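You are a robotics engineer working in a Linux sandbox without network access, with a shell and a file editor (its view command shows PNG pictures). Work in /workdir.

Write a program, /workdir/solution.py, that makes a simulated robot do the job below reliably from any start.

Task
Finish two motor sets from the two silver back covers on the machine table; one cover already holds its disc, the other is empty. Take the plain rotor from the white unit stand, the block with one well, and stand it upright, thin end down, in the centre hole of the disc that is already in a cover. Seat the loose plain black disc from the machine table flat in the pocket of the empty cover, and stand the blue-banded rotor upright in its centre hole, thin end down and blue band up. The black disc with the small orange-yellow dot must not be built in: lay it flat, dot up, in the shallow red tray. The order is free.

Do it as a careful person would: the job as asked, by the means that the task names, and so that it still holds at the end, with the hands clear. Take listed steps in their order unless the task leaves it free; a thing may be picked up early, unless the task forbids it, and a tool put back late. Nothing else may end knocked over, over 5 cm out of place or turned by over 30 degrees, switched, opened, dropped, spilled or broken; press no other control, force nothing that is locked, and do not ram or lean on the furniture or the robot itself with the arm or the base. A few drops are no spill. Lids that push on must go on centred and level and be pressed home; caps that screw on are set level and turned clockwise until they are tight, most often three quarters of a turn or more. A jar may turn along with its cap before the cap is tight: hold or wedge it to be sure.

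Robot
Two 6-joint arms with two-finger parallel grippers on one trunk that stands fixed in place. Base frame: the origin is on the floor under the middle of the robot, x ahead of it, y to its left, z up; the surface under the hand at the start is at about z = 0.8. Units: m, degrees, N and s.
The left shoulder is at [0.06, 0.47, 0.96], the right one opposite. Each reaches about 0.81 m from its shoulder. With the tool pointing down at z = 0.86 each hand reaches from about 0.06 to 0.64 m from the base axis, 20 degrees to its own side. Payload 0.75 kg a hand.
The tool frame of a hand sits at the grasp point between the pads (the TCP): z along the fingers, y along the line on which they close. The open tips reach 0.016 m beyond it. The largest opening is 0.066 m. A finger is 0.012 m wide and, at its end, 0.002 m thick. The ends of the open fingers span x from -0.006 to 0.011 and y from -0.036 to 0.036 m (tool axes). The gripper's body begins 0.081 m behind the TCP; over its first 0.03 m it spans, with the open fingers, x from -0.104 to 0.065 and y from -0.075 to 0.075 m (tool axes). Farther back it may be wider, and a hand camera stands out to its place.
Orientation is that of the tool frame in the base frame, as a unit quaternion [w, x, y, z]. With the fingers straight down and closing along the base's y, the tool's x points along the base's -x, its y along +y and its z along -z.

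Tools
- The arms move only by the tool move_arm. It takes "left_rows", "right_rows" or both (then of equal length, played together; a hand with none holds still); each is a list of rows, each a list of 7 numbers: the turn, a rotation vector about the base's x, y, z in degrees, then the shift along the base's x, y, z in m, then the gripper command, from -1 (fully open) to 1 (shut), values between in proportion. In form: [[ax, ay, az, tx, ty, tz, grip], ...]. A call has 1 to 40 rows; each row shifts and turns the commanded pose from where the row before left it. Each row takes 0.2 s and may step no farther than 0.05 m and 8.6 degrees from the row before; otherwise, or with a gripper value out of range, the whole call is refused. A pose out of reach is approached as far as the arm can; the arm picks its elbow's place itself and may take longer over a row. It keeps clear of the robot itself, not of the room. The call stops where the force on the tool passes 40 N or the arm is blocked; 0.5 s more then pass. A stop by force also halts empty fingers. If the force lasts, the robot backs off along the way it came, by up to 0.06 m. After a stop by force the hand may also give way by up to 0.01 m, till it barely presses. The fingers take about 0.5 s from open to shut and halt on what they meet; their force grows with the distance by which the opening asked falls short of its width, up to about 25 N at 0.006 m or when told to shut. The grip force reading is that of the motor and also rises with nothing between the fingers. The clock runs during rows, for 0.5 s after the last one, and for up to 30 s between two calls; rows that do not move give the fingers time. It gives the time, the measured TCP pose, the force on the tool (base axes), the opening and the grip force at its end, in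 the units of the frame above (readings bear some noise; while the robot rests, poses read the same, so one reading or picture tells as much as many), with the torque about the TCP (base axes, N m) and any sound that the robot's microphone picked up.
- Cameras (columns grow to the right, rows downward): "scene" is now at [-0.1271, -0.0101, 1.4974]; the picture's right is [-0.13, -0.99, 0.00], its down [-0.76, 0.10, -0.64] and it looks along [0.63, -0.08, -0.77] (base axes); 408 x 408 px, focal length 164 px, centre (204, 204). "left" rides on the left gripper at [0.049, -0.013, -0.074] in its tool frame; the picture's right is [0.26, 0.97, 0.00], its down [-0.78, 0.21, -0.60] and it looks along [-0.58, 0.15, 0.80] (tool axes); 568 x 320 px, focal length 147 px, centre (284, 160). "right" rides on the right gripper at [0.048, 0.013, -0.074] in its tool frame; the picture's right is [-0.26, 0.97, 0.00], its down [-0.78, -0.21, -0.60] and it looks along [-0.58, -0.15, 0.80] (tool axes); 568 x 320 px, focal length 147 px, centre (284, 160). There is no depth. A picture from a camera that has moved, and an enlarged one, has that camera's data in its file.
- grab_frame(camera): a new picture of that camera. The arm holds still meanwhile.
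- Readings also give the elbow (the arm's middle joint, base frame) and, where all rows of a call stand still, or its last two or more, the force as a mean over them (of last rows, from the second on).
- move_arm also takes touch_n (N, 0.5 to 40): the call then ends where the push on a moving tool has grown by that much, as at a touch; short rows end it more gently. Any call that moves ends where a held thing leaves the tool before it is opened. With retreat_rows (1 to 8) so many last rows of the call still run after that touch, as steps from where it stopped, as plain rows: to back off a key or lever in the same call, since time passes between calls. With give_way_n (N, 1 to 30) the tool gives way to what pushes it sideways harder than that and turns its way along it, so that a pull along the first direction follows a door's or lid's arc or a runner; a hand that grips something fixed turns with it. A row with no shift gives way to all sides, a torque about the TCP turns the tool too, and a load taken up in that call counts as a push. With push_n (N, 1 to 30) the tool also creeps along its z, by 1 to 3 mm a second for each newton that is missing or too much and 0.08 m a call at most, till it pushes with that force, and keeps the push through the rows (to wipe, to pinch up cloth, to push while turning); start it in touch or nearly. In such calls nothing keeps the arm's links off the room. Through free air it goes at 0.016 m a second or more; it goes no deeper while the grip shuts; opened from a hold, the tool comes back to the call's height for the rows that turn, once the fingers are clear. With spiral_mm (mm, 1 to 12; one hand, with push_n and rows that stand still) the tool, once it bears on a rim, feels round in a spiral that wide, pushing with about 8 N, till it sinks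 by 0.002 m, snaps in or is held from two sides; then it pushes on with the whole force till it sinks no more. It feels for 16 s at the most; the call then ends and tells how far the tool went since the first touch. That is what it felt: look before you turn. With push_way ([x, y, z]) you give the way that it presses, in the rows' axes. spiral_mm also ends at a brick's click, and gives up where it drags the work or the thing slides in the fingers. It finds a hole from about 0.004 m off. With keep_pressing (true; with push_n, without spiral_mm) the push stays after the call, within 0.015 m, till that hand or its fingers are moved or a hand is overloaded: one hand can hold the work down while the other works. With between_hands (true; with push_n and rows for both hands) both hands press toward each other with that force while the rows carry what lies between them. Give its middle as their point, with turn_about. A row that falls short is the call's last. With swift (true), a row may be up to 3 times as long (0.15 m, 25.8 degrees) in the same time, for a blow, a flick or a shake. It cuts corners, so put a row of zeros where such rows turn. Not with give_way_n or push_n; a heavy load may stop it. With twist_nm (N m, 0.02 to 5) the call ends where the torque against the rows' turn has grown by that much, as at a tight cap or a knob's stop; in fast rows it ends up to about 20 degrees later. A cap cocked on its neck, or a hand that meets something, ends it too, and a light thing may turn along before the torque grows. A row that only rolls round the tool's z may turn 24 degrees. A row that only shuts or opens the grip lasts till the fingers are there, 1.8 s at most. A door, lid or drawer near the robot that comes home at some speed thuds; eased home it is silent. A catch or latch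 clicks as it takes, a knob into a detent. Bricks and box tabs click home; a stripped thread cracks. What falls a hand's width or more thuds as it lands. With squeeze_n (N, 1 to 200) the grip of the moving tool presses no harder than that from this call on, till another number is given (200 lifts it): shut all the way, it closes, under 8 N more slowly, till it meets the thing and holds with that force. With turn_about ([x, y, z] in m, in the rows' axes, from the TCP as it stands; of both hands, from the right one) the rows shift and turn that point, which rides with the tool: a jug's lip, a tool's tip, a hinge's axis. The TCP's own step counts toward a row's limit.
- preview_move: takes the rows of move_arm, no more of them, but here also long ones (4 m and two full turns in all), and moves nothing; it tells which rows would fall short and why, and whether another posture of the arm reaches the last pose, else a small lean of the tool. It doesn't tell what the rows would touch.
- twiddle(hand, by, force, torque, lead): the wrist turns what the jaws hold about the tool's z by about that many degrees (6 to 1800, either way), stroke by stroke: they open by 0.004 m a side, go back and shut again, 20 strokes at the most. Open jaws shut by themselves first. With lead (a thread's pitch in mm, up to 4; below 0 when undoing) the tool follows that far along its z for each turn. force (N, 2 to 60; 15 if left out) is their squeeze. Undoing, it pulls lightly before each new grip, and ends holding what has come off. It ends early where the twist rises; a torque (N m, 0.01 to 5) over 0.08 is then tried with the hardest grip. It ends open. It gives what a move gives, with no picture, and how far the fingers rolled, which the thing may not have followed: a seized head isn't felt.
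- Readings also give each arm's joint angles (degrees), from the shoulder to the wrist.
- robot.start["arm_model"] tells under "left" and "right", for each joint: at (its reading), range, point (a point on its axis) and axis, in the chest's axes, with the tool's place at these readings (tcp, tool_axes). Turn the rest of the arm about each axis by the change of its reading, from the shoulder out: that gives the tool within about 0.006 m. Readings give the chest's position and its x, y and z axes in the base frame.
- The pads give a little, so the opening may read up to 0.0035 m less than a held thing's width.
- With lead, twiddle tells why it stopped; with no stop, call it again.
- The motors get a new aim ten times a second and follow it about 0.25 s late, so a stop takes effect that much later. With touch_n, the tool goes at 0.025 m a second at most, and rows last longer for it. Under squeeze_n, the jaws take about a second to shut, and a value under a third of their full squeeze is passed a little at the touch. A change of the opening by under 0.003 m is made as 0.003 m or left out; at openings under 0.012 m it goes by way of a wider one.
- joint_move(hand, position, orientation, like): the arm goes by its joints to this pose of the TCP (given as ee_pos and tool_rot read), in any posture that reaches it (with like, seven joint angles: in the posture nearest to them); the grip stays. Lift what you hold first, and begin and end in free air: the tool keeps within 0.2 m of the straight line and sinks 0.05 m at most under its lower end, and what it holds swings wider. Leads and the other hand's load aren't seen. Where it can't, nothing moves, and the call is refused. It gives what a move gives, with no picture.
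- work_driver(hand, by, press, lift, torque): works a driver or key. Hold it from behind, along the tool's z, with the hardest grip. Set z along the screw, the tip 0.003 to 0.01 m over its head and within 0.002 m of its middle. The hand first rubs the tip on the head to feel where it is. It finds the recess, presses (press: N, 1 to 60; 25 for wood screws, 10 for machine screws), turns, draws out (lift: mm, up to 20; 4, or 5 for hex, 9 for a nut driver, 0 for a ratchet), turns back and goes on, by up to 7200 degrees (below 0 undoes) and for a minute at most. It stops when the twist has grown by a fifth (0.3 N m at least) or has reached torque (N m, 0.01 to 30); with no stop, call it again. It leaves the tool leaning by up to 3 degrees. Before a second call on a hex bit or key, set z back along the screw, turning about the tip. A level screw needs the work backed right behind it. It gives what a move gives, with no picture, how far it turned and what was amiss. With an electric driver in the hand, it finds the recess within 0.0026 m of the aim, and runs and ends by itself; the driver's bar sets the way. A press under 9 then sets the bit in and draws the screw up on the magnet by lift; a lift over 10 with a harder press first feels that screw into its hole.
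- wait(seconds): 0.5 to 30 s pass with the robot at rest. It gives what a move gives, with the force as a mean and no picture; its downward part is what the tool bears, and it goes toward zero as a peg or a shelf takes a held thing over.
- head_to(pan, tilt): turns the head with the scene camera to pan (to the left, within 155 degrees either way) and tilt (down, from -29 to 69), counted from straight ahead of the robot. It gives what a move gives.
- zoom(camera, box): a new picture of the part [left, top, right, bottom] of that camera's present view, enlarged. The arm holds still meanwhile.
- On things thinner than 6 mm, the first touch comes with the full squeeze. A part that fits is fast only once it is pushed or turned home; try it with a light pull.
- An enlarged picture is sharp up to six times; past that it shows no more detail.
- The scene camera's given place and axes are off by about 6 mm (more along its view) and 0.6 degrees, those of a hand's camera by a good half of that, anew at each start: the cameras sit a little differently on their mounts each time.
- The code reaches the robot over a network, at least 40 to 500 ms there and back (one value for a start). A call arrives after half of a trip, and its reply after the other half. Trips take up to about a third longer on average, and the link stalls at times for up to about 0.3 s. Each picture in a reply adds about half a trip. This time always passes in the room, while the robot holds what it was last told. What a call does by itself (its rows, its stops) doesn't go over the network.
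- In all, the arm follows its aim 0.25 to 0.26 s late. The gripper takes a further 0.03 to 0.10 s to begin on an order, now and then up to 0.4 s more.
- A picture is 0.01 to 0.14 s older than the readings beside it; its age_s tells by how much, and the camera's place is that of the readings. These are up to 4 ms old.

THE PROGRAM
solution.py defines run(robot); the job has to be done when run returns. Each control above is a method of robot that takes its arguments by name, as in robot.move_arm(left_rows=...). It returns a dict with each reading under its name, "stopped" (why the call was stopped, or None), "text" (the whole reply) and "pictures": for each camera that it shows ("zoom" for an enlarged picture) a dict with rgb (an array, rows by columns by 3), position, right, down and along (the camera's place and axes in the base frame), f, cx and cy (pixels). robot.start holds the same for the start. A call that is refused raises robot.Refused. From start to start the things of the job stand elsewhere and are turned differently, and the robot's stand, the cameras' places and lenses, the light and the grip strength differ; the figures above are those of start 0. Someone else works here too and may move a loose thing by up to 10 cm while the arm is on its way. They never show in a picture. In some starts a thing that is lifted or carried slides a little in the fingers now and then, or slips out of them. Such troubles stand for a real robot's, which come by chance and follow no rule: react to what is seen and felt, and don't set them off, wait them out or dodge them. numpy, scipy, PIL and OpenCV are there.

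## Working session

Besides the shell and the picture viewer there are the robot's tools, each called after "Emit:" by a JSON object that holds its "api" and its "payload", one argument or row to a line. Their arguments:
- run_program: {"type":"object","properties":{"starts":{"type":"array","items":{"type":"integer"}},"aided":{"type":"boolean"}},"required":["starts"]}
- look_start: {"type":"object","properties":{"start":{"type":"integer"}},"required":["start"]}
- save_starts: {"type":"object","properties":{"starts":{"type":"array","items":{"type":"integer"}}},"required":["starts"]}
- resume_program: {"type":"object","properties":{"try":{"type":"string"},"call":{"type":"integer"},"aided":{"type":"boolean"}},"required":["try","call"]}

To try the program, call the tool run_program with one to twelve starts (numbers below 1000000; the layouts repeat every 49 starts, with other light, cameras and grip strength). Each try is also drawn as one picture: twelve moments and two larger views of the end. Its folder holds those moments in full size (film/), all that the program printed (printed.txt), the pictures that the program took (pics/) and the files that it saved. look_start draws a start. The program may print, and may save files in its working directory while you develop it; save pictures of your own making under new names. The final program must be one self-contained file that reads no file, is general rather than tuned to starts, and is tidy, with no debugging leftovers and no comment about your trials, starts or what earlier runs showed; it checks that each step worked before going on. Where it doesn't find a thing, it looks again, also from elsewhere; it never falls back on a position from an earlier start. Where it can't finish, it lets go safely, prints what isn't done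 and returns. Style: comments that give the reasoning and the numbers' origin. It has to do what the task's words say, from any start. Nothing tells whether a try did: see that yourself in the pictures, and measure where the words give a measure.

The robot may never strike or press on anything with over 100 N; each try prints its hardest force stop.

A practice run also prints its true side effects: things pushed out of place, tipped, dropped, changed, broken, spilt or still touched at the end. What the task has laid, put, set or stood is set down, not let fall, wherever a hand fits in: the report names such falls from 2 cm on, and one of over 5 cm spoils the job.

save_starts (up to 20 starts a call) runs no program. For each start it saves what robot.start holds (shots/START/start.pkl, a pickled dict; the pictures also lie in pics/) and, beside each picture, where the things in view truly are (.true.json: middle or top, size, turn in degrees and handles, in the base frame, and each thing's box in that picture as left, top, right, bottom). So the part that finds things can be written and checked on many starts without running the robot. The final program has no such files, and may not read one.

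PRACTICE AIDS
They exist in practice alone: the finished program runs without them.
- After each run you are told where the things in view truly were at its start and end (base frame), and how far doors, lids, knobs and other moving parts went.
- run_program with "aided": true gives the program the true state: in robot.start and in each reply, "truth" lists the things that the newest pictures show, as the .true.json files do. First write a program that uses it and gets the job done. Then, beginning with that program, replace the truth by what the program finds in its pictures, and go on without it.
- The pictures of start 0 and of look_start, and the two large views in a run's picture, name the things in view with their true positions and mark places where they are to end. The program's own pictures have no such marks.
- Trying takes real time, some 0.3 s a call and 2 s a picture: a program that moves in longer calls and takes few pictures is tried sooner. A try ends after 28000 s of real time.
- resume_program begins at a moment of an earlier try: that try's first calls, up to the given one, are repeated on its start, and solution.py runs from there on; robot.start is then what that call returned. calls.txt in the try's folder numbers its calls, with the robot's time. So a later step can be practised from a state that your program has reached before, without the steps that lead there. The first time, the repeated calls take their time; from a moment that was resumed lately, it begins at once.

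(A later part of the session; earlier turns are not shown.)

```bash
cd /workdir/dev; cat parts/60_world.py
```

```text
# ---------------------------------------------------------------- seeing the things

class Thing:
    """A part with its pose: on the table, in a hand (holder), or in a cover or the tray (host).

    It moves with its holder or host. Its correction is in its own axes.
    """

    def __init__(self, belief, name, shape):
        self.belief, self.name, self.bare_shape = belief, name, shape
        self.family = next(kind for kind in (Disc, Cover, Rotor, Stand, Tray) if issubclass(shape, kind))
        self.base = self.holder = self.host = self.last_pose = None
        self.is_seated = False      # a disc that is known to lie flat in its cover's pocket
        self.is_shy = False         # a hand's camera has found it where the head did not

    def put(self, pose, sigma, holder=None, host=None):
        self.holder, self.host, self.is_shy = holder, host, False
        self.base = inverse(self.carrier_pose) @ pose
        self.belief.reset(self.name, sigma)

    def lose(self):
        """Its place is no longer known. It may only be hidden, so the arms keep off where it stood."""
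        if self.holder:
            self.holder.held = None
        self.last_pose = None if self.holder or self.is_shy else self.pose
        self.base = self.holder = self.host = None

    @property
    def in_cover(self):
        return self.host is not None and self.host.family is Cover

    @property
    def shape(self):
        return SeatedDisc if self.family is Disc and self.in_cover else self.bare_shape

    @property
    def is_known(self):
        return self.base is not None

    @property
    def local(self):
        twist = self.belief[self.name]
        return self.base @ frame(twist[:3], rot(twist[3:]))

    @property
    def keys(self):
        carrier = self.holder or self.host
        return [self.name] + (carrier.keys if carrier else [])

    @property
    def carrier_pose(self):
        return self.holder.tool if self.holder else self.host.pose if self.host else np.eye(4)

    @property
    def pose(self):
        return self.carrier_pose @ self.local

    @property
    def place(self):
        return self.pose[:3, 3]

    @property
    def lowest(self):
        return apply(self.pose, self.shape.surface())[:, 2].min()

    def sliding(self, shift_mm, turn_degrees):
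        """Spread of a move over the table, in the thing's axes."""
        upward = np.abs(self.pose[2, :3]).round()
        return spreads(shift_mm * (1 - upward), turn_degrees * upward)


class Eye:
    """A camera; it takes enlarged pictures of given places."""

    def __init__(self, robot, belief, arm, arms):
        self.robot, self.belief, self.arm, self.arms_in_view = robot, belief, arm, [arm] if arm else arms
        self.name = arm.side if arm else "scene"
        self.whole = View(robot.start["pictures"][self.name])
        self.keys = arm.keys if arm else ["scene"]
        if not arm:
            belief.reset("scene", spreads((6, 6, 10), 0.6))     # as the task states

    @property
    def pose(self):
        if self.arm:
            return self.arm.tool @ self.arm.camera_in_tool
        twist = self.belief["scene"]
        return self.whole.read_pose @ frame(twist[:3], rot(twist[3:]))

    def bounds(self, points):
        """Corners of the part of the whole picture in which these points lie."""
        pixels = np.clip(self.whole.project(apply(inverse(self.pose), points)), 0, self.whole.size)
        return pixels.min(0), pixels.max(0)

    def zoom(self, corner, size):
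        return self.robot.zoom(camera=self.name, box=np.r_[corner, corner + size].tolist())["pictures"]["zoom"]

    def masked(self, view):
        """The view with those fingers marked that are nearer than what they hold."""
        view.hidden[:] = 0
        for arm in self.arms_in_view:
            tool = inverse(self.pose) @ arm.tool
            for finger in Gripper.on_both(Gripper.HULL, arm.opening):
                if np.linalg.norm(apply(tool, finger).mean(0)) < np.linalg.norm(tool[:3, 3]):
                    hull = cv2.convexHull(np.rint(view.project(apply(tool, finger))).astype(np.int32))
                    cv2.fillConvexPoly(view.hidden, hull, 1)
                    cv2.polylines(view.hidden, [hull], True, 1, thickness=9)
        return view

    def close_up(self, points, margin):
        """The points with a margin (px of the whole picture), enlarged six times at the most."""
        low, high = self.bounds(points)
        size = self.whole.size * np.clip(((high - low + 2 * margin) / self.whole.size).max(), 1 / 6, 1)
        return self.masked(View(self.zoom(np.clip((low + high - size) / 2, 0, self.whole.size - size), size)))

    def panorama(self, points):
        """Enlarged tiles joined to one picture; each is scaled to the whole picture's exposure."""
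        size = self.whole.size // (2 if self.arm else 6)
        low, high = self.bounds(points)
        counts = np.clip(np.ceil((high - low) / size), 1, self.whole.size // size).astype(int)
        first = np.clip((low + high - counts * size) // 2, 0, self.whole.size - counts * size).astype(int)
        whole = self.robot.grab_frame(camera=self.name)["pictures"][self.name]["rgb"]
        corners = [first + size * [i, j] for j in range(counts[1]) for i in range(counts[0])]
        tiles = [self.zoom(corner, size) for corner in corners]
        parts = [tile["rgb"] * whole[v:v + size[1], u:u + size[0]].mean() / tile["rgb"].mean()
                 for tile, (u, v) in zip(tiles, corners)]
        rows = [np.hstack(parts[k:k + counts[0]]) for k in range(0, len(parts), counts[0])]
        return self.masked(View({**tiles[0], "rgb": np.vstack(rows).astype(np.float32)}))


class World:
    """The arms, the cameras and the things, and all looking."""

    # The part of the table that is searched: what the hands can reach, in cells of 12 cm.
    CELLS = np.array(list(itertools.product(np.arange(0.27, 0.8, 0.12), np.arange(-0.48, 0.49, 0.12), [0])))

    def __init__(self, robot):
        self.belief = belief = Belief()
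        self.arms = [Arm(robot, belief, side) for side in ("right", "left")]
        self.eyes = {arm: Eye(robot, belief, arm, self.arms) for arm in [None] + self.arms}
        self.measured = set()
        self.things = [Thing(belief, name, shape) for name, shape in (
            ("stand", Stand), ("tray", Tray), ("filled cover", Cover), ("empty cover", EmptyCover),
            ("built-in disc", Disc), ("plain disc", Disc), ("dotted disc", Disc),
            ("plain rotor", Rotor), ("blue-banded rotor", BlueRotor))]
        (self.stand, self.tray, self.filled_cover, self.empty_cover, self.built_in_disc,
         self.plain_disc, self.dotted_disc, self.plain_rotor, self.blue_rotor) = self.things
        self.built_in_disc.is_seated = True

    def known(self, *left_out):
        return [thing for thing in self.things if thing.is_known and thing not in left_out]

    def with_contents(self, thing):
        return [thing] + [part for part in self.things if part.host is thing]

    def lose(self, thing):
        for part in reversed(self.with_contents(thing)):
            part.lose()

    def screens(self, thing):
        """The neighbours that may hide part of a thing."""
        return [(inverse(other.pose) @ thing.pose, other.shape.cylinders) for other in self.known(thing)
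                if len(other.shape.cylinders) and np.linalg.norm(other.place - thing.place) < 0.25]

    def expect(self, eye, thing):
        """The thing's pose before a camera: as a function of the belief, its blocks, and its spread."""
        def pose_of():
            return inverse(eye.pose) @ thing.pose
        keys = list(dict.fromkeys(eye.keys + thing.keys))
        jacobian = self.belief.linearise(pose_of, keys)[1]
        return pose_of, keys, jacobian @ self.belief.cov @ jacobian.T

    def match(self, view, eye, thing):
        """The thing's outline fitted near where it is believed to be, or None if it is not there."""
        pose_of, _, spread = self.expect(eye, thing)
        screens = self.screens(thing)
        fit = best_fit(view, lambda pose: thing.shape.edges(pose, screens), pose_of(), spread, thing.shape.misfit)
        return fit if fit and fit.support > 0.5 and fit.surprise < 5.5 else None

    def measure(self, view, eye, thing):
        fit = self.match(view, eye, thing)
        if fit:
            self.belief.update(*self.expect(eye, thing)[:2], fit)
        return fit

    def sweep(self, view, eye, shape):
        """Poses on the table at which the picture looks like the shape, the likeliest first."""
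        camera, found = eye.pose, []
        for cell, yaw in itertools.product(self.CELLS, shape.yaws):
            pose = inverse(camera) @ frame(cell, rot(yaw * UP)) @ shape.resting
            rows = shape.edges(pose)[::2]
            _, pixels, normals, looks = in_picture(view, rows, pose, anywhere=True)
            if pose[2, 3] < 0.1 or len(pixels) < len(rows):
                continue
            per_metre = view.f / pose[2, 3]
            scores, shifts = view.score_shifts(pixels, normals, looks, 0.07 * per_metre, 2.5, 3)
            best = np.unravel_index(scores.argmax(), scores.shape)
            rates = view.pixel_rates(pose[None, :3, 3], pose[:3, 3])[0, :, :3] @ camera[:2, :3].T
            pose = shifted(camera @ pose, np.r_[np.linalg.solve(rates, shifts[best]), 0])
            if shape.has_colour(view, inverse(camera) @ pose):
                found.append((scores[best], pose))
        distinct = []
        for _, pose in sorted(found, key=lambda entry: -entry[0]):
            if len(distinct) < 8 and all(np.linalg.norm((pose - other)[:3, 3]) > 0.02 for other in distinct):
                distinct.append(pose)
        return distinct

    def in_view(self, arm, thing, view=None):
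        """The outline points of a thing and its contents that a camera should see, in its frame."""
        eye, points = self.eyes[arm], []
        view = view or eye.masked(eye.whole)
        for part in self.with_contents(thing):
            pose = inverse(eye.pose) @ part.pose
            points.append(in_picture(view, part.shape.edges(pose, self.screens(part)), pose)[0])
        return np.vstack(points)

    def look(self, arm, thing):
        """Measure a thing with a hand's camera, or the head's; whether it shows where it should.

        What a hand holds is measured in the same picture, which ties the two together best.
        So is what a cover holds, which shows that the cover is there as well as its outline does.
        """
        eye, points = self.eyes[arm], self.in_view(arm, thing)
        if len(points) < 20:
            return False
        pose_of, _, spread = self.expect(eye, thing)
        rates = eye.whole.pixel_rates(points, pose_of()[:3, 3])
        margin = 3 + 3 * np.sqrt(np.einsum("nki,ij,nkj->nk", rates, spread, rates).max())
        view = eye.close_up(apply(eye.pose, points), margin)
        shows = any([self.measure(view, eye, part) for part in self.with_contents(thing)])
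        for load in self.known(thing):
            if load.holder and len(self.in_view(arm, load, view)) > 0.6 * len(self.in_view(arm, load)):
                self.measure(view, eye, load)
        return shows

    def confirm(self, arm, thing):
        """Look at a thing that may have shifted; a wider second look comes before giving it up.

        False if it is out of the camera's view.
        """
        if len(self.in_view(arm, thing)) < 20:
            return False
        for doubt in (1, 5):
            if thing.holder:    # the pads fix it across the jaws; it can slide and swing between them
                self.belief.loosen(thing.name, doubt * spreads((1.5, 0.15, 1.5), (0.8, 2.5, 0)))
            else:
                self.belief.loosen(thing.name, doubt * thing.sliding(1.5, 1.5))
            if self.look(arm, thing):
                return True
        if not thing.holder:
            self.lose(thing)
        elif thing.family is Rotor:
            self.find_in_hand(arm)
        raise Trouble(f"the {self.eyes[arm].name} camera does not show the {thing.name} where it should be")

    def find_in_hand(self, arm):
        """Search with both cameras for a rotor that has slid or swung far in the fingers.

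        The opening tells which of its steps they hold. It has swung toward hanging, or its foot
        has dragged. If no camera shows it, the least change is supposed.
        """
        rotor, before, sigma = arm.held, arm.held.pose, spreads((5, 0.5, 5), (1.5, 6, 0))
        hanging = angle_about([0, 1, 0], rotor.local[:3, 2], arm.tool[2, :3])
        swings = np.arange(min(0, hanging) // (15 * DEG) - 1, max(0, hanging) // (15 * DEG) + 3) * 15 * DEG
        guesses = sorted((arm.tool @ frame(Gripper.PAD, rot([0, swing, 0]) @ rotor.local[:3, :3]) @ frame(-height * UP)
                          for swing in swings for height in Rotor.heights_for(arm.opening)),
                         key=lambda guess: np.linalg.norm((guess - before) @ Rotor.foot[:, 3]))
        points = np.vstack([apply(guess, Rotor.surface()) for guess in guesses])
        views = [(eye.close_up(points, 3), eye) for eye in (self.eyes[None], self.eyes[arm])]

        def support(guess):
            rotor.put(guess, sigma, arm)
            return sum(fit.support - 0.01 * fit.surprise ** 2 for view in views if (fit := self.match(*view, rotor)))

        rotor.put(max(guesses, key=support), sigma, arm)
        arm.held_width = arm.opening
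        for view in views:
            self.measure(*view, rotor)

    def look_round(self, arm, count, *left_out):
        """Measure the things nearest to a hand. They are its landmarks and its obstacles."""
        near = sorted((thing for thing in self.known(self.tray, *left_out) if not (thing.holder or thing.host)),
                      key=lambda thing: np.linalg.norm(thing.place - arm.tool[:3, 3]))
        for thing in near:
            if count and self.look(arm, thing):
                count -= 1

    def measure_fingers(self, arm):
        """Find the camera's true place on the hand from where it sees the fingertips, once."""
        def pose_of():
            return inverse(arm.camera_in_tool)
        if arm in self.measured:
            return
        rows, eye, keys = Gripper.outline(arm.opening), self.eyes[arm], arm.keys[2:]
        view = eye.close_up(apply(arm.tool, rows[:, :3]), 10)
        view.hidden[:] = 0
        pose, jacobian = self.belief.linearise(pose_of, keys)
        fit = best_fit(view, lambda _: rows, pose, jacobian @ self.belief.cov @ jacobian.T)
        if fit and fit.support > 0.8:
            self.belief.update(pose_of, keys, fit)
            self.measured.add(arm)

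    def is_free(self, thing, pose, least):
        """Whether a disc or rotor at this pose would be at least so far from all other things."""
        return thing.family not in (Disc, Rotor) or all(
            other.shape.gap(apply(inverse(other.pose) @ pose, thing.shape.surface())).min() > least
            for other in self.known(thing))

    def is_itself(self, view, thing, pose):
        """Tell look-alikes apart by their colour, the dot, the band, and the disc in the cover."""
        if not thing.shape.has_colour(view, pose, self.screens(thing)):
            return False
        if thing in (self.plain_disc, self.dotted_disc):    # the dot is a fiftieth of the face
            return (view.share("yellow", apply(pose, Disc.spots)) > 0.006) == (thing is self.dotted_disc)
        if thing is self.plain_rotor:
            return not BlueRotor.has_colour(view, pose)
        if thing is self.filled_cover and thing.last_pose is None:
            return view.share("black", apply(pose @ Cover.seat, Disc.spots)) > 0.35
        return True

    def whereabouts(self, view, eye, thing):
        """Groups of guesses for a missing thing: (pose, host, how far it may slide, whether it may slope).

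        A thing that has fallen may lie aslant on another. That is the last thing to suppose.
        """
        covers = [cover for cover in (self.filled_cover, self.empty_cover) if cover.is_known]
        if thing.is_seated:
            own = self.filled_cover if thing is self.built_in_disc else self.empty_cover
            yield [(own.pose @ Cover.seat, own, 1.5, False)] if own.is_known else []
            return
        if thing.family is Rotor:
            yield [(cover.pose @ Rotor.on_foot, cover, 0.7, False) for cover in covers]
            yield [(self.stand.pose @ Stand.seat, None, 8, False)] if self.stand.is_known else []
        swept = [(pose, None) for pose in self.sweep(view, eye, thing.shape)]
        if thing.family is Disc and self.tray.is_known:
            swept = [(shifted(pose, Tray.FLOOR * UP), self.tray) if Tray.holds(inverse(self.tray.pose) @ pose)
                     else (pose, None) for pose, _ in swept]
        yield [(pose, host, 8, False) for pose, host in swept if self.is_free(thing, pose, -8 * MM)]
        if thing.family is Disc:
            yield [(shifted(cover.pose @ Cover.seat, 5 * MM * UP), cover, 8, True) for cover in covers]
        if thing.family is Rotor:   # with its foot only in the disc, a rotor leans by 17 degrees
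            yield [(cover.pose @ frame(Cover.FLOOR * UP, rot(axis * 17 * DEG)) @ Rotor.on_foot, cover, 3, True)
                   for cover in covers for axis in circle(10)]
        if thing.family in (Disc, Rotor):
            yield [(shifted(pose, 8 * MM * UP), host, 8, True) for pose, host in swept]

    def find(self, view, eye, thing):
        """Search a picture for a thing whose place is not known."""
        def suppose(pose, host, play, slopes):
            thing.put(pose, spreads(0.3, 0.2), host=host)
            self.belief.loosen(thing.name, thing.sliding(play, 0.75 * play))
            if slopes:
                self.belief.loosen(thing.name, spreads(4 if host else 8, (8, 8, 0)))

        def is_credible(fit):
            """At more than 1.5 mm a pixel, clutter fits an outline too."""
            place = (eye.pose @ fit.pose)[:3, 3]
            return (fit.pose[2, 3] / view.f < 1.5 * MM and self.is_itself(view, thing, fit.pose)
                    and all(np.linalg.norm(place - other.place) > 0.035
                            for other in self.known(thing) if other.family is thing.family))

        for group in self.whereabouts(view, eye, thing):
            found = []
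            for guess in group:
                suppose(*guess)
                fit = self.match(view, eye, thing)
                if fit and is_credible(fit):
                    away = 0 if thing.last_pose is None else np.linalg.norm((guess[0] - thing.last_pose)[:3, 3])
                    found.append((fit.support - 0.01 * fit.surprise ** 2 - away, guess, fit))
            thing.base = thing.host = None
            if found:
                _, (*guess, slopes), fit = max(found, key=lambda entry: entry[0])
                suppose(*guess, slopes)
                if not thing.in_cover:      # the guess is from this same picture, so it is no knowledge
                    self.belief.loosen(thing.name, thing.sliding(100, 30))
                self.belief.update(*self.expect(eye, thing)[:2], fit)
                if slopes:      # one view does not settle that
                    self.belief.loosen(thing.name, spreads(4, (5, 5, 0)))
                thing.is_shy = eye.arm is not None
                return

    def survey(self, arm=None, recheck=True):
        """Search the table from the head or from a hand for what is missing. With recheck, each
        thing is first looked for at its last place, unless its neighbours hide most of it."""
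        eye = self.eyes[arm]
        view = eye.panorama(self.CELLS + TABLE_Z * UP)
        for thing in self.things if recheck else ():
            if thing.is_known and thing.shape is not SeatedDisc:
                pose = inverse(eye.pose) @ thing.pose
                is_bare = len(thing.shape.edges(pose, self.screens(thing))) > 0.6 * len(thing.shape.edges(pose))
                if not thing.in_cover:
                    self.belief.loosen(thing.name, thing.sliding(2, 2))
                if not self.measure(view, eye, thing) and is_bare and not thing.is_shy:
                    self.lose(thing)
        for thing in self.things:
            if not thing.is_known:
                self.find(view, eye, thing)
```

```bash
cd /workdir/dev; cat parts/70_plans.py
```

```text
# ---------------------------------------------------------------- choosing grips and ways

HEADINGS = [rot(angle * DEG * UP) for angle in range(0, 360, 15)]
RIM_BELOW_TIPS = 2.5 * MM   # a gripped disc stands out this far below the fingertips


def is_disc(thing):
    return thing.family is Disc


def is_lying(thing, pose):
    return not is_disc(thing) and abs(pose[2, 2]) < 0.5


def opening_for(thing):
    """Discs need the whole opening; a rotor gets 7 mm a side, which fits between neighbours."""
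    return 66 * MM if is_disc(thing) else 2 * Rotor.RADIUS + 14 * MM


def grips_of(thing):
    """Tool poses in a thing's frame, the jaws along its y, each with a penalty in mm of room."""
    grips = []
    if is_disc(thing):
        for lean in (5, 15, 25, 35, 45):    # leaning reaches farther, but holds less of the rim
            axes = attitude(0, lean * DEG)
            lowest = axes @ [Gripper.TIP_X[1], 0, Gripper.TIP]
            contact = axes @ [(1.2 + lean / 15) * MM, 0, Gripper.TIP]
            place = -contact[0], 0, RIM_BELOW_TIPS - Disc.THICKNESS - lowest[2]
            grips.append((frame(place, axes), 0.15 * abs(lean - 12)))
        return grips
    # A rotor is held at its centre of mass, 5 mm up the body. At about 50 degrees of lean the
    # camera sees the foot and the hole, and the hand's body clears the rotor's top.
    for lean in (40, 45, 50, 55, 60, 65, 75, 90, 110):
        axes = attitude(0, lean * DEG)
        grips.append((frame(5 * MM * UP - axes @ Gripper.PAD, axes), 0.1 * abs(lean - 48) + 0.25 * max(0, lean - 55)))
    return grips


def way_out(thing, pose, tool):
    """The shift that takes the open fingers just clear of a thing."""
    if is_disc(thing):
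        return 15 * MM * UP
    return 42 * MM * UP if is_lying(thing, pose) else -52 * MM * tool[:3, 2]


class Berth:
    """Where a thing is to be set down: poses whose places count from an anchor, if there is one."""

    def __init__(self, anchor, poses, touching=(), rise=35 * MM):
        self.anchor, self.poses, self.touching, self.rise = anchor, poses, touching, rise

    def pose(self, choice, height=0.0):
        return shifted(choice, (self.anchor.place if self.anchor else 0) + height * UP)


class Planner:
    """Picks hands, grips and ways by the room that they leave."""

    AMPLE, LEAST = 15 * MM, -2 * MM     # a neighbour that is nudged by 2 mm comes to no harm

    def __init__(self, world):
        self.world, self.tried = world, collections.Counter()

    def room(self, arm, joints, opening, load=None, touching=(), floor=0.0):
        """The least gap between the arm and the things. load is (thing, its pose in the tool).

        Fingers and load may touch the things named. Unknown things on the table (racks, a scale)
        are flat, so a floor above the table keeps the arm off them.
        """
        tool, (_, axis_points, _) = arm.tool_at(joints), arm.chain.forward(joints)
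        shares = np.linspace(0, 1, 7)[:, None]
        links = np.vstack([axis_points[2] + shares * (axis_points[4] - axis_points[2]),
                           apply(tool, np.outer([-0.15, -0.18], UP))])
        body = np.vstack([np.c_[apply(tool, Gripper.BODY[:, :3]), Gripper.BODY[:, 3]],
                          np.c_[links, np.full(len(links), 42 * MM)]])
        hand = Gripper.fingers(opening)
        if load:
            hand = np.vstack([hand, apply(load[1], load[0].shape.surface())])
        hand = apply(tool, hand)
        gaps = [(body[:, 2] - body[:, 3]).min() - TABLE_Z - 22 * MM, hand[:, 2].min() - floor]
        for thing in self.world.things:
            pose = thing.pose if thing.is_known else thing.last_pose
            if pose is None or (load and thing is load[0]):
                continue
            into = inverse(pose)
            gaps.append((thing.shape.gap(apply(into, body[:, :3])) - body[:, 3]).min())
            if thing not in touching and np.linalg.norm((pose - tool)[:3, 3]) < 0.3:
                gaps.append(thing.shape.gap(apply(into, hand)).min())
        return min(gaps)

    @staticmethod
    def strain(joints, tool):
        """What counts against a posture (in mm of room): a straight elbow or wrist, long rolls,
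        and a hand that points back from beyond the parts, where the machine's controls are."""
        _, _, elbow, roll, bend, spin = np.abs(joints) / DEG
        return (6 * max(0, 2 - elbow / 24) + 8 * max(0, 1.8 - bend / 20) + roll / 35 + spin / 60
                + 10 * max(0, -tool[0, 2]))

    def merit(self, arm, thing, pose, grip, rise, touching, taking):
        """Room at a grip on a thing in this pose (mm), less the strain of the posture."""
        tool = pose @ grip
        out = way_out(thing, pose, tool)
        postures = [arm.joints_for(shifted(tool, shift)) for shift in (0, out, rise * UP)]
        if any(joints is None for joints in postures):
            return -np.inf
        load = None if taking else (thing, inverse(grip))
        room = self.room(arm, postures[0], opening_for(thing), load, (thing, *touching))
        if room < self.LEAST:
            return -np.inf
        overload = arm.overload(postures[0], thing)
        strain = self.strain(postures[0], tool) + 3 * max(0, overload + 0.5)
        if not (taking or is_disc(thing) or is_lying(thing, pose)):     # the head has to see it from the side
            sight = unit((pose - self.world.eyes[None].pose)[:3, 3] * [1, 1, 0])
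            strain += 15 * max(0, 0.8 - abs(np.cross(sight, tool[:3, 0] * [1, 1, 0] / np.hypot(*tool[:2, 0]))[2]))
        if overload > -0.3 and not is_lying(thing, pose):   # to swing round it the hand must be aslant
            aslant = np.cross(unit((tool[:3, 3] - arm.chain.shoulder) * [1, 1, 0]), tool[:3, 2])[2]
            strain += 30 * max(0, 0.4 - abs(aslant))
        return min(room, self.AMPLE) / MM - strain

    def best_stance(self, arm, thing, grip):
        """The turn about the thing's own axis from which it is best taken: (merit, turn)."""
        pose = thing.pose
        turns = [np.eye(3)] if is_lying(thing, pose) else HEADINGS
        return max(((self.merit(arm, thing, pose @ frame(axes=turn), grip, 45 * MM, (), True), frame(axes=turn))
                    for turn in turns), key=lambda option: option[0])

    def best_choice(self, arm, thing, grip, berth):
        """The pose of a berth that is best reached with a grip: (merit, pose)."""
        return max(((self.merit(arm, thing, berth.pose(choice), grip, berth.rise, berth.touching, False), choice)
                    for choice in berth.poses), key=lambda option: option[0], default=(-np.inf, None))

    def transfer(self, thing, berth):
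        """The best (arm, grip, stance) to bring a thing to a berth in one go, or None.

        The harder end of the way counts most, and a grip that has failed before counts less.
        """
        options = []
        for arm, (number, (grip, penalty)) in itertools.product(self.world.arms, enumerate(grips_of(thing))):
            taking, stance = self.best_stance(arm, thing, grip)
            setting = self.best_choice(arm, thing, grip, berth)[0] if taking > -np.inf else -np.inf
            if setting > -np.inf:
                key = thing, arm, number
                merit = 0.7 * min(taking, setting) + 0.15 * (taking + setting) - penalty - 2 * self.tried[key]
                options.append((merit, key, (arm, grip, stance)))
        if not options:
            return None
        _, key, plan = max(options, key=lambda option: option[0])
        self.tried[key] += 1
        return plan

    def pointer(self, places, touching):
        """The arm and the tool's axes with which the fingertips best reach all these places."""
        options = []
        for arm, turn, lean in itertools.product(self.world.arms, HEADINGS, (5, 20, 35)):
            axes = turn @ attitude(0, lean * DEG)
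            postures = [arm.joints_for(frame(place, axes) @ inverse(Gripper.POINT)) for place in places]
            if all(joints is not None for joints in postures):
                room = min(self.AMPLE, *(self.room(arm, joints, 0, touching=touching) for joints in postures))
                if room > self.LEAST:
                    options.append((room / MM - self.strain(postures[0], axes) - 0.1 * lean, (arm, axes)))
        if not options:
            raise Trouble("no fingertip gets there")
        return max(options, key=lambda option: option[0])[1]

    def spare_berth(self, thing):
        """Free places on the table between the arms, where either hand can take a thing again."""
        turns = HEADINGS if is_disc(thing) else HEADINGS[::2]
        places = itertools.product((0.34, 0.38, 0.42), np.arange(-0.2, 0.21, 0.04), [0])
        poses = (frame(place, turn) @ thing.family.resting
                 for place in sorted(places, key=lambda place: np.hypot(place[0] - 0.36, place[1])) for turn in turns)
        free = (pose for pose in poses if self.world.is_free(thing, pose, 25 * MM))
        return Berth(None, list(itertools.islice(free, 3 * len(turns))))

    def rise_to_clear(self, thing):
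        """How far a held thing has to go straight up to be free of the table and its neighbours."""
        for rise in np.arange(0, 80, 5) * MM:
            if (thing.lowest + rise > TABLE_Z + 35 * MM
                    and self.world.is_free(thing, shifted(thing.pose, rise * UP), 15 * MM)):
                break
        return rise

    def free_room(self, arm, joints, floor=10 * MM):
        load = (arm.held, arm.held.local) if arm.held else None
        return self.room(arm, joints, arm.opening, load, floor=TABLE_Z + floor)

    def relieve(self, arm):
        """Draw a load in with wrist and elbow until the shoulder can lift it."""
        steps = np.array([(0, 0, *step, 0) for step in itertools.product((-1, 0, 1), (-4, 0, 4), (-3, 0, 3))]) * DEG
        path, least = [arm.joints], min(self.free_room(arm, arm.joints, 25 * MM), 15 * MM) - 2 * MM
        while arm.overload(path[-1]) > -0.2:
            now = arm.overload(path[-1])
            lighter = (joints for joints in sorted(path[-1] + steps, key=arm.overload)
                       if arm.overload(joints) < now - 0.01 and arm.in_range(joints, 3 * DEG))
            onward = next((joints for joints in lighter if self.free_room(arm, joints, 25 * MM) > least), None)
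            if onward is None:
                break
            path.append(onward)
        if len(path) > 1:
            arm.follow(path[1:])

    def travel(self, arm, goal):
        """Go by the joints, raising the shoulder at either end no more than the way needs."""
        if arm.held:
            self.relieve(arm)
        start, end = arm.joints, arm.joints_for(goal, 10 * DEG)
        if end is None:
            raise Trouble(f"the {arm.side} arm does not reach")
        ends = np.array([arm.tool[:3, 3], goal[:3, 3]])
        at_ends = np.array([self.free_room(arm, start), self.free_room(arm, end)])
        shoulder, best = np.eye(6)[1] * DEG, (-np.inf, None)
        for first, last in sorted(itertools.product((0, 3, 6, 10, 15, 22, 30), repeat=2), key=sum):
            corners, path, spare = [start, start - first * shoulder, end - last * shoulder, end], [start], np.inf
            for a, b in zip(corners, corners[1:]):      # rows of 4 degrees a joint, 2 at the arm's root
                count = int(np.ceil(np.abs((b - a) / [2, 2, 2.5, 4, 4, 5]).max() / DEG))
                path += [a + (b - a) * (k + 1) / count for k in range(count)]
            for before, joints in zip(path, path[1:]):  # 25 mm to spare, or less close to an end that has less
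                away = np.linalg.norm(ends - arm.tool_at(joints)[:3, 3], axis=1)
                spare = min(spare, self.free_room(arm, joints) - min(25 * MM, *(at_ends + 0.25 * away - 3 * MM)),
                            np.inf if arm.can_go(before, joints) else -14 * MM)
                if spare < best[0]:
                    break
            best = max(best, (spare, path[1:]), key=lambda option: option[0])
            if spare >= 0:
                break
        if best[0] < -15 * MM:
            raise Trouble(f"the {arm.side} arm has no clear way")
        arm.follow(best[1])
```

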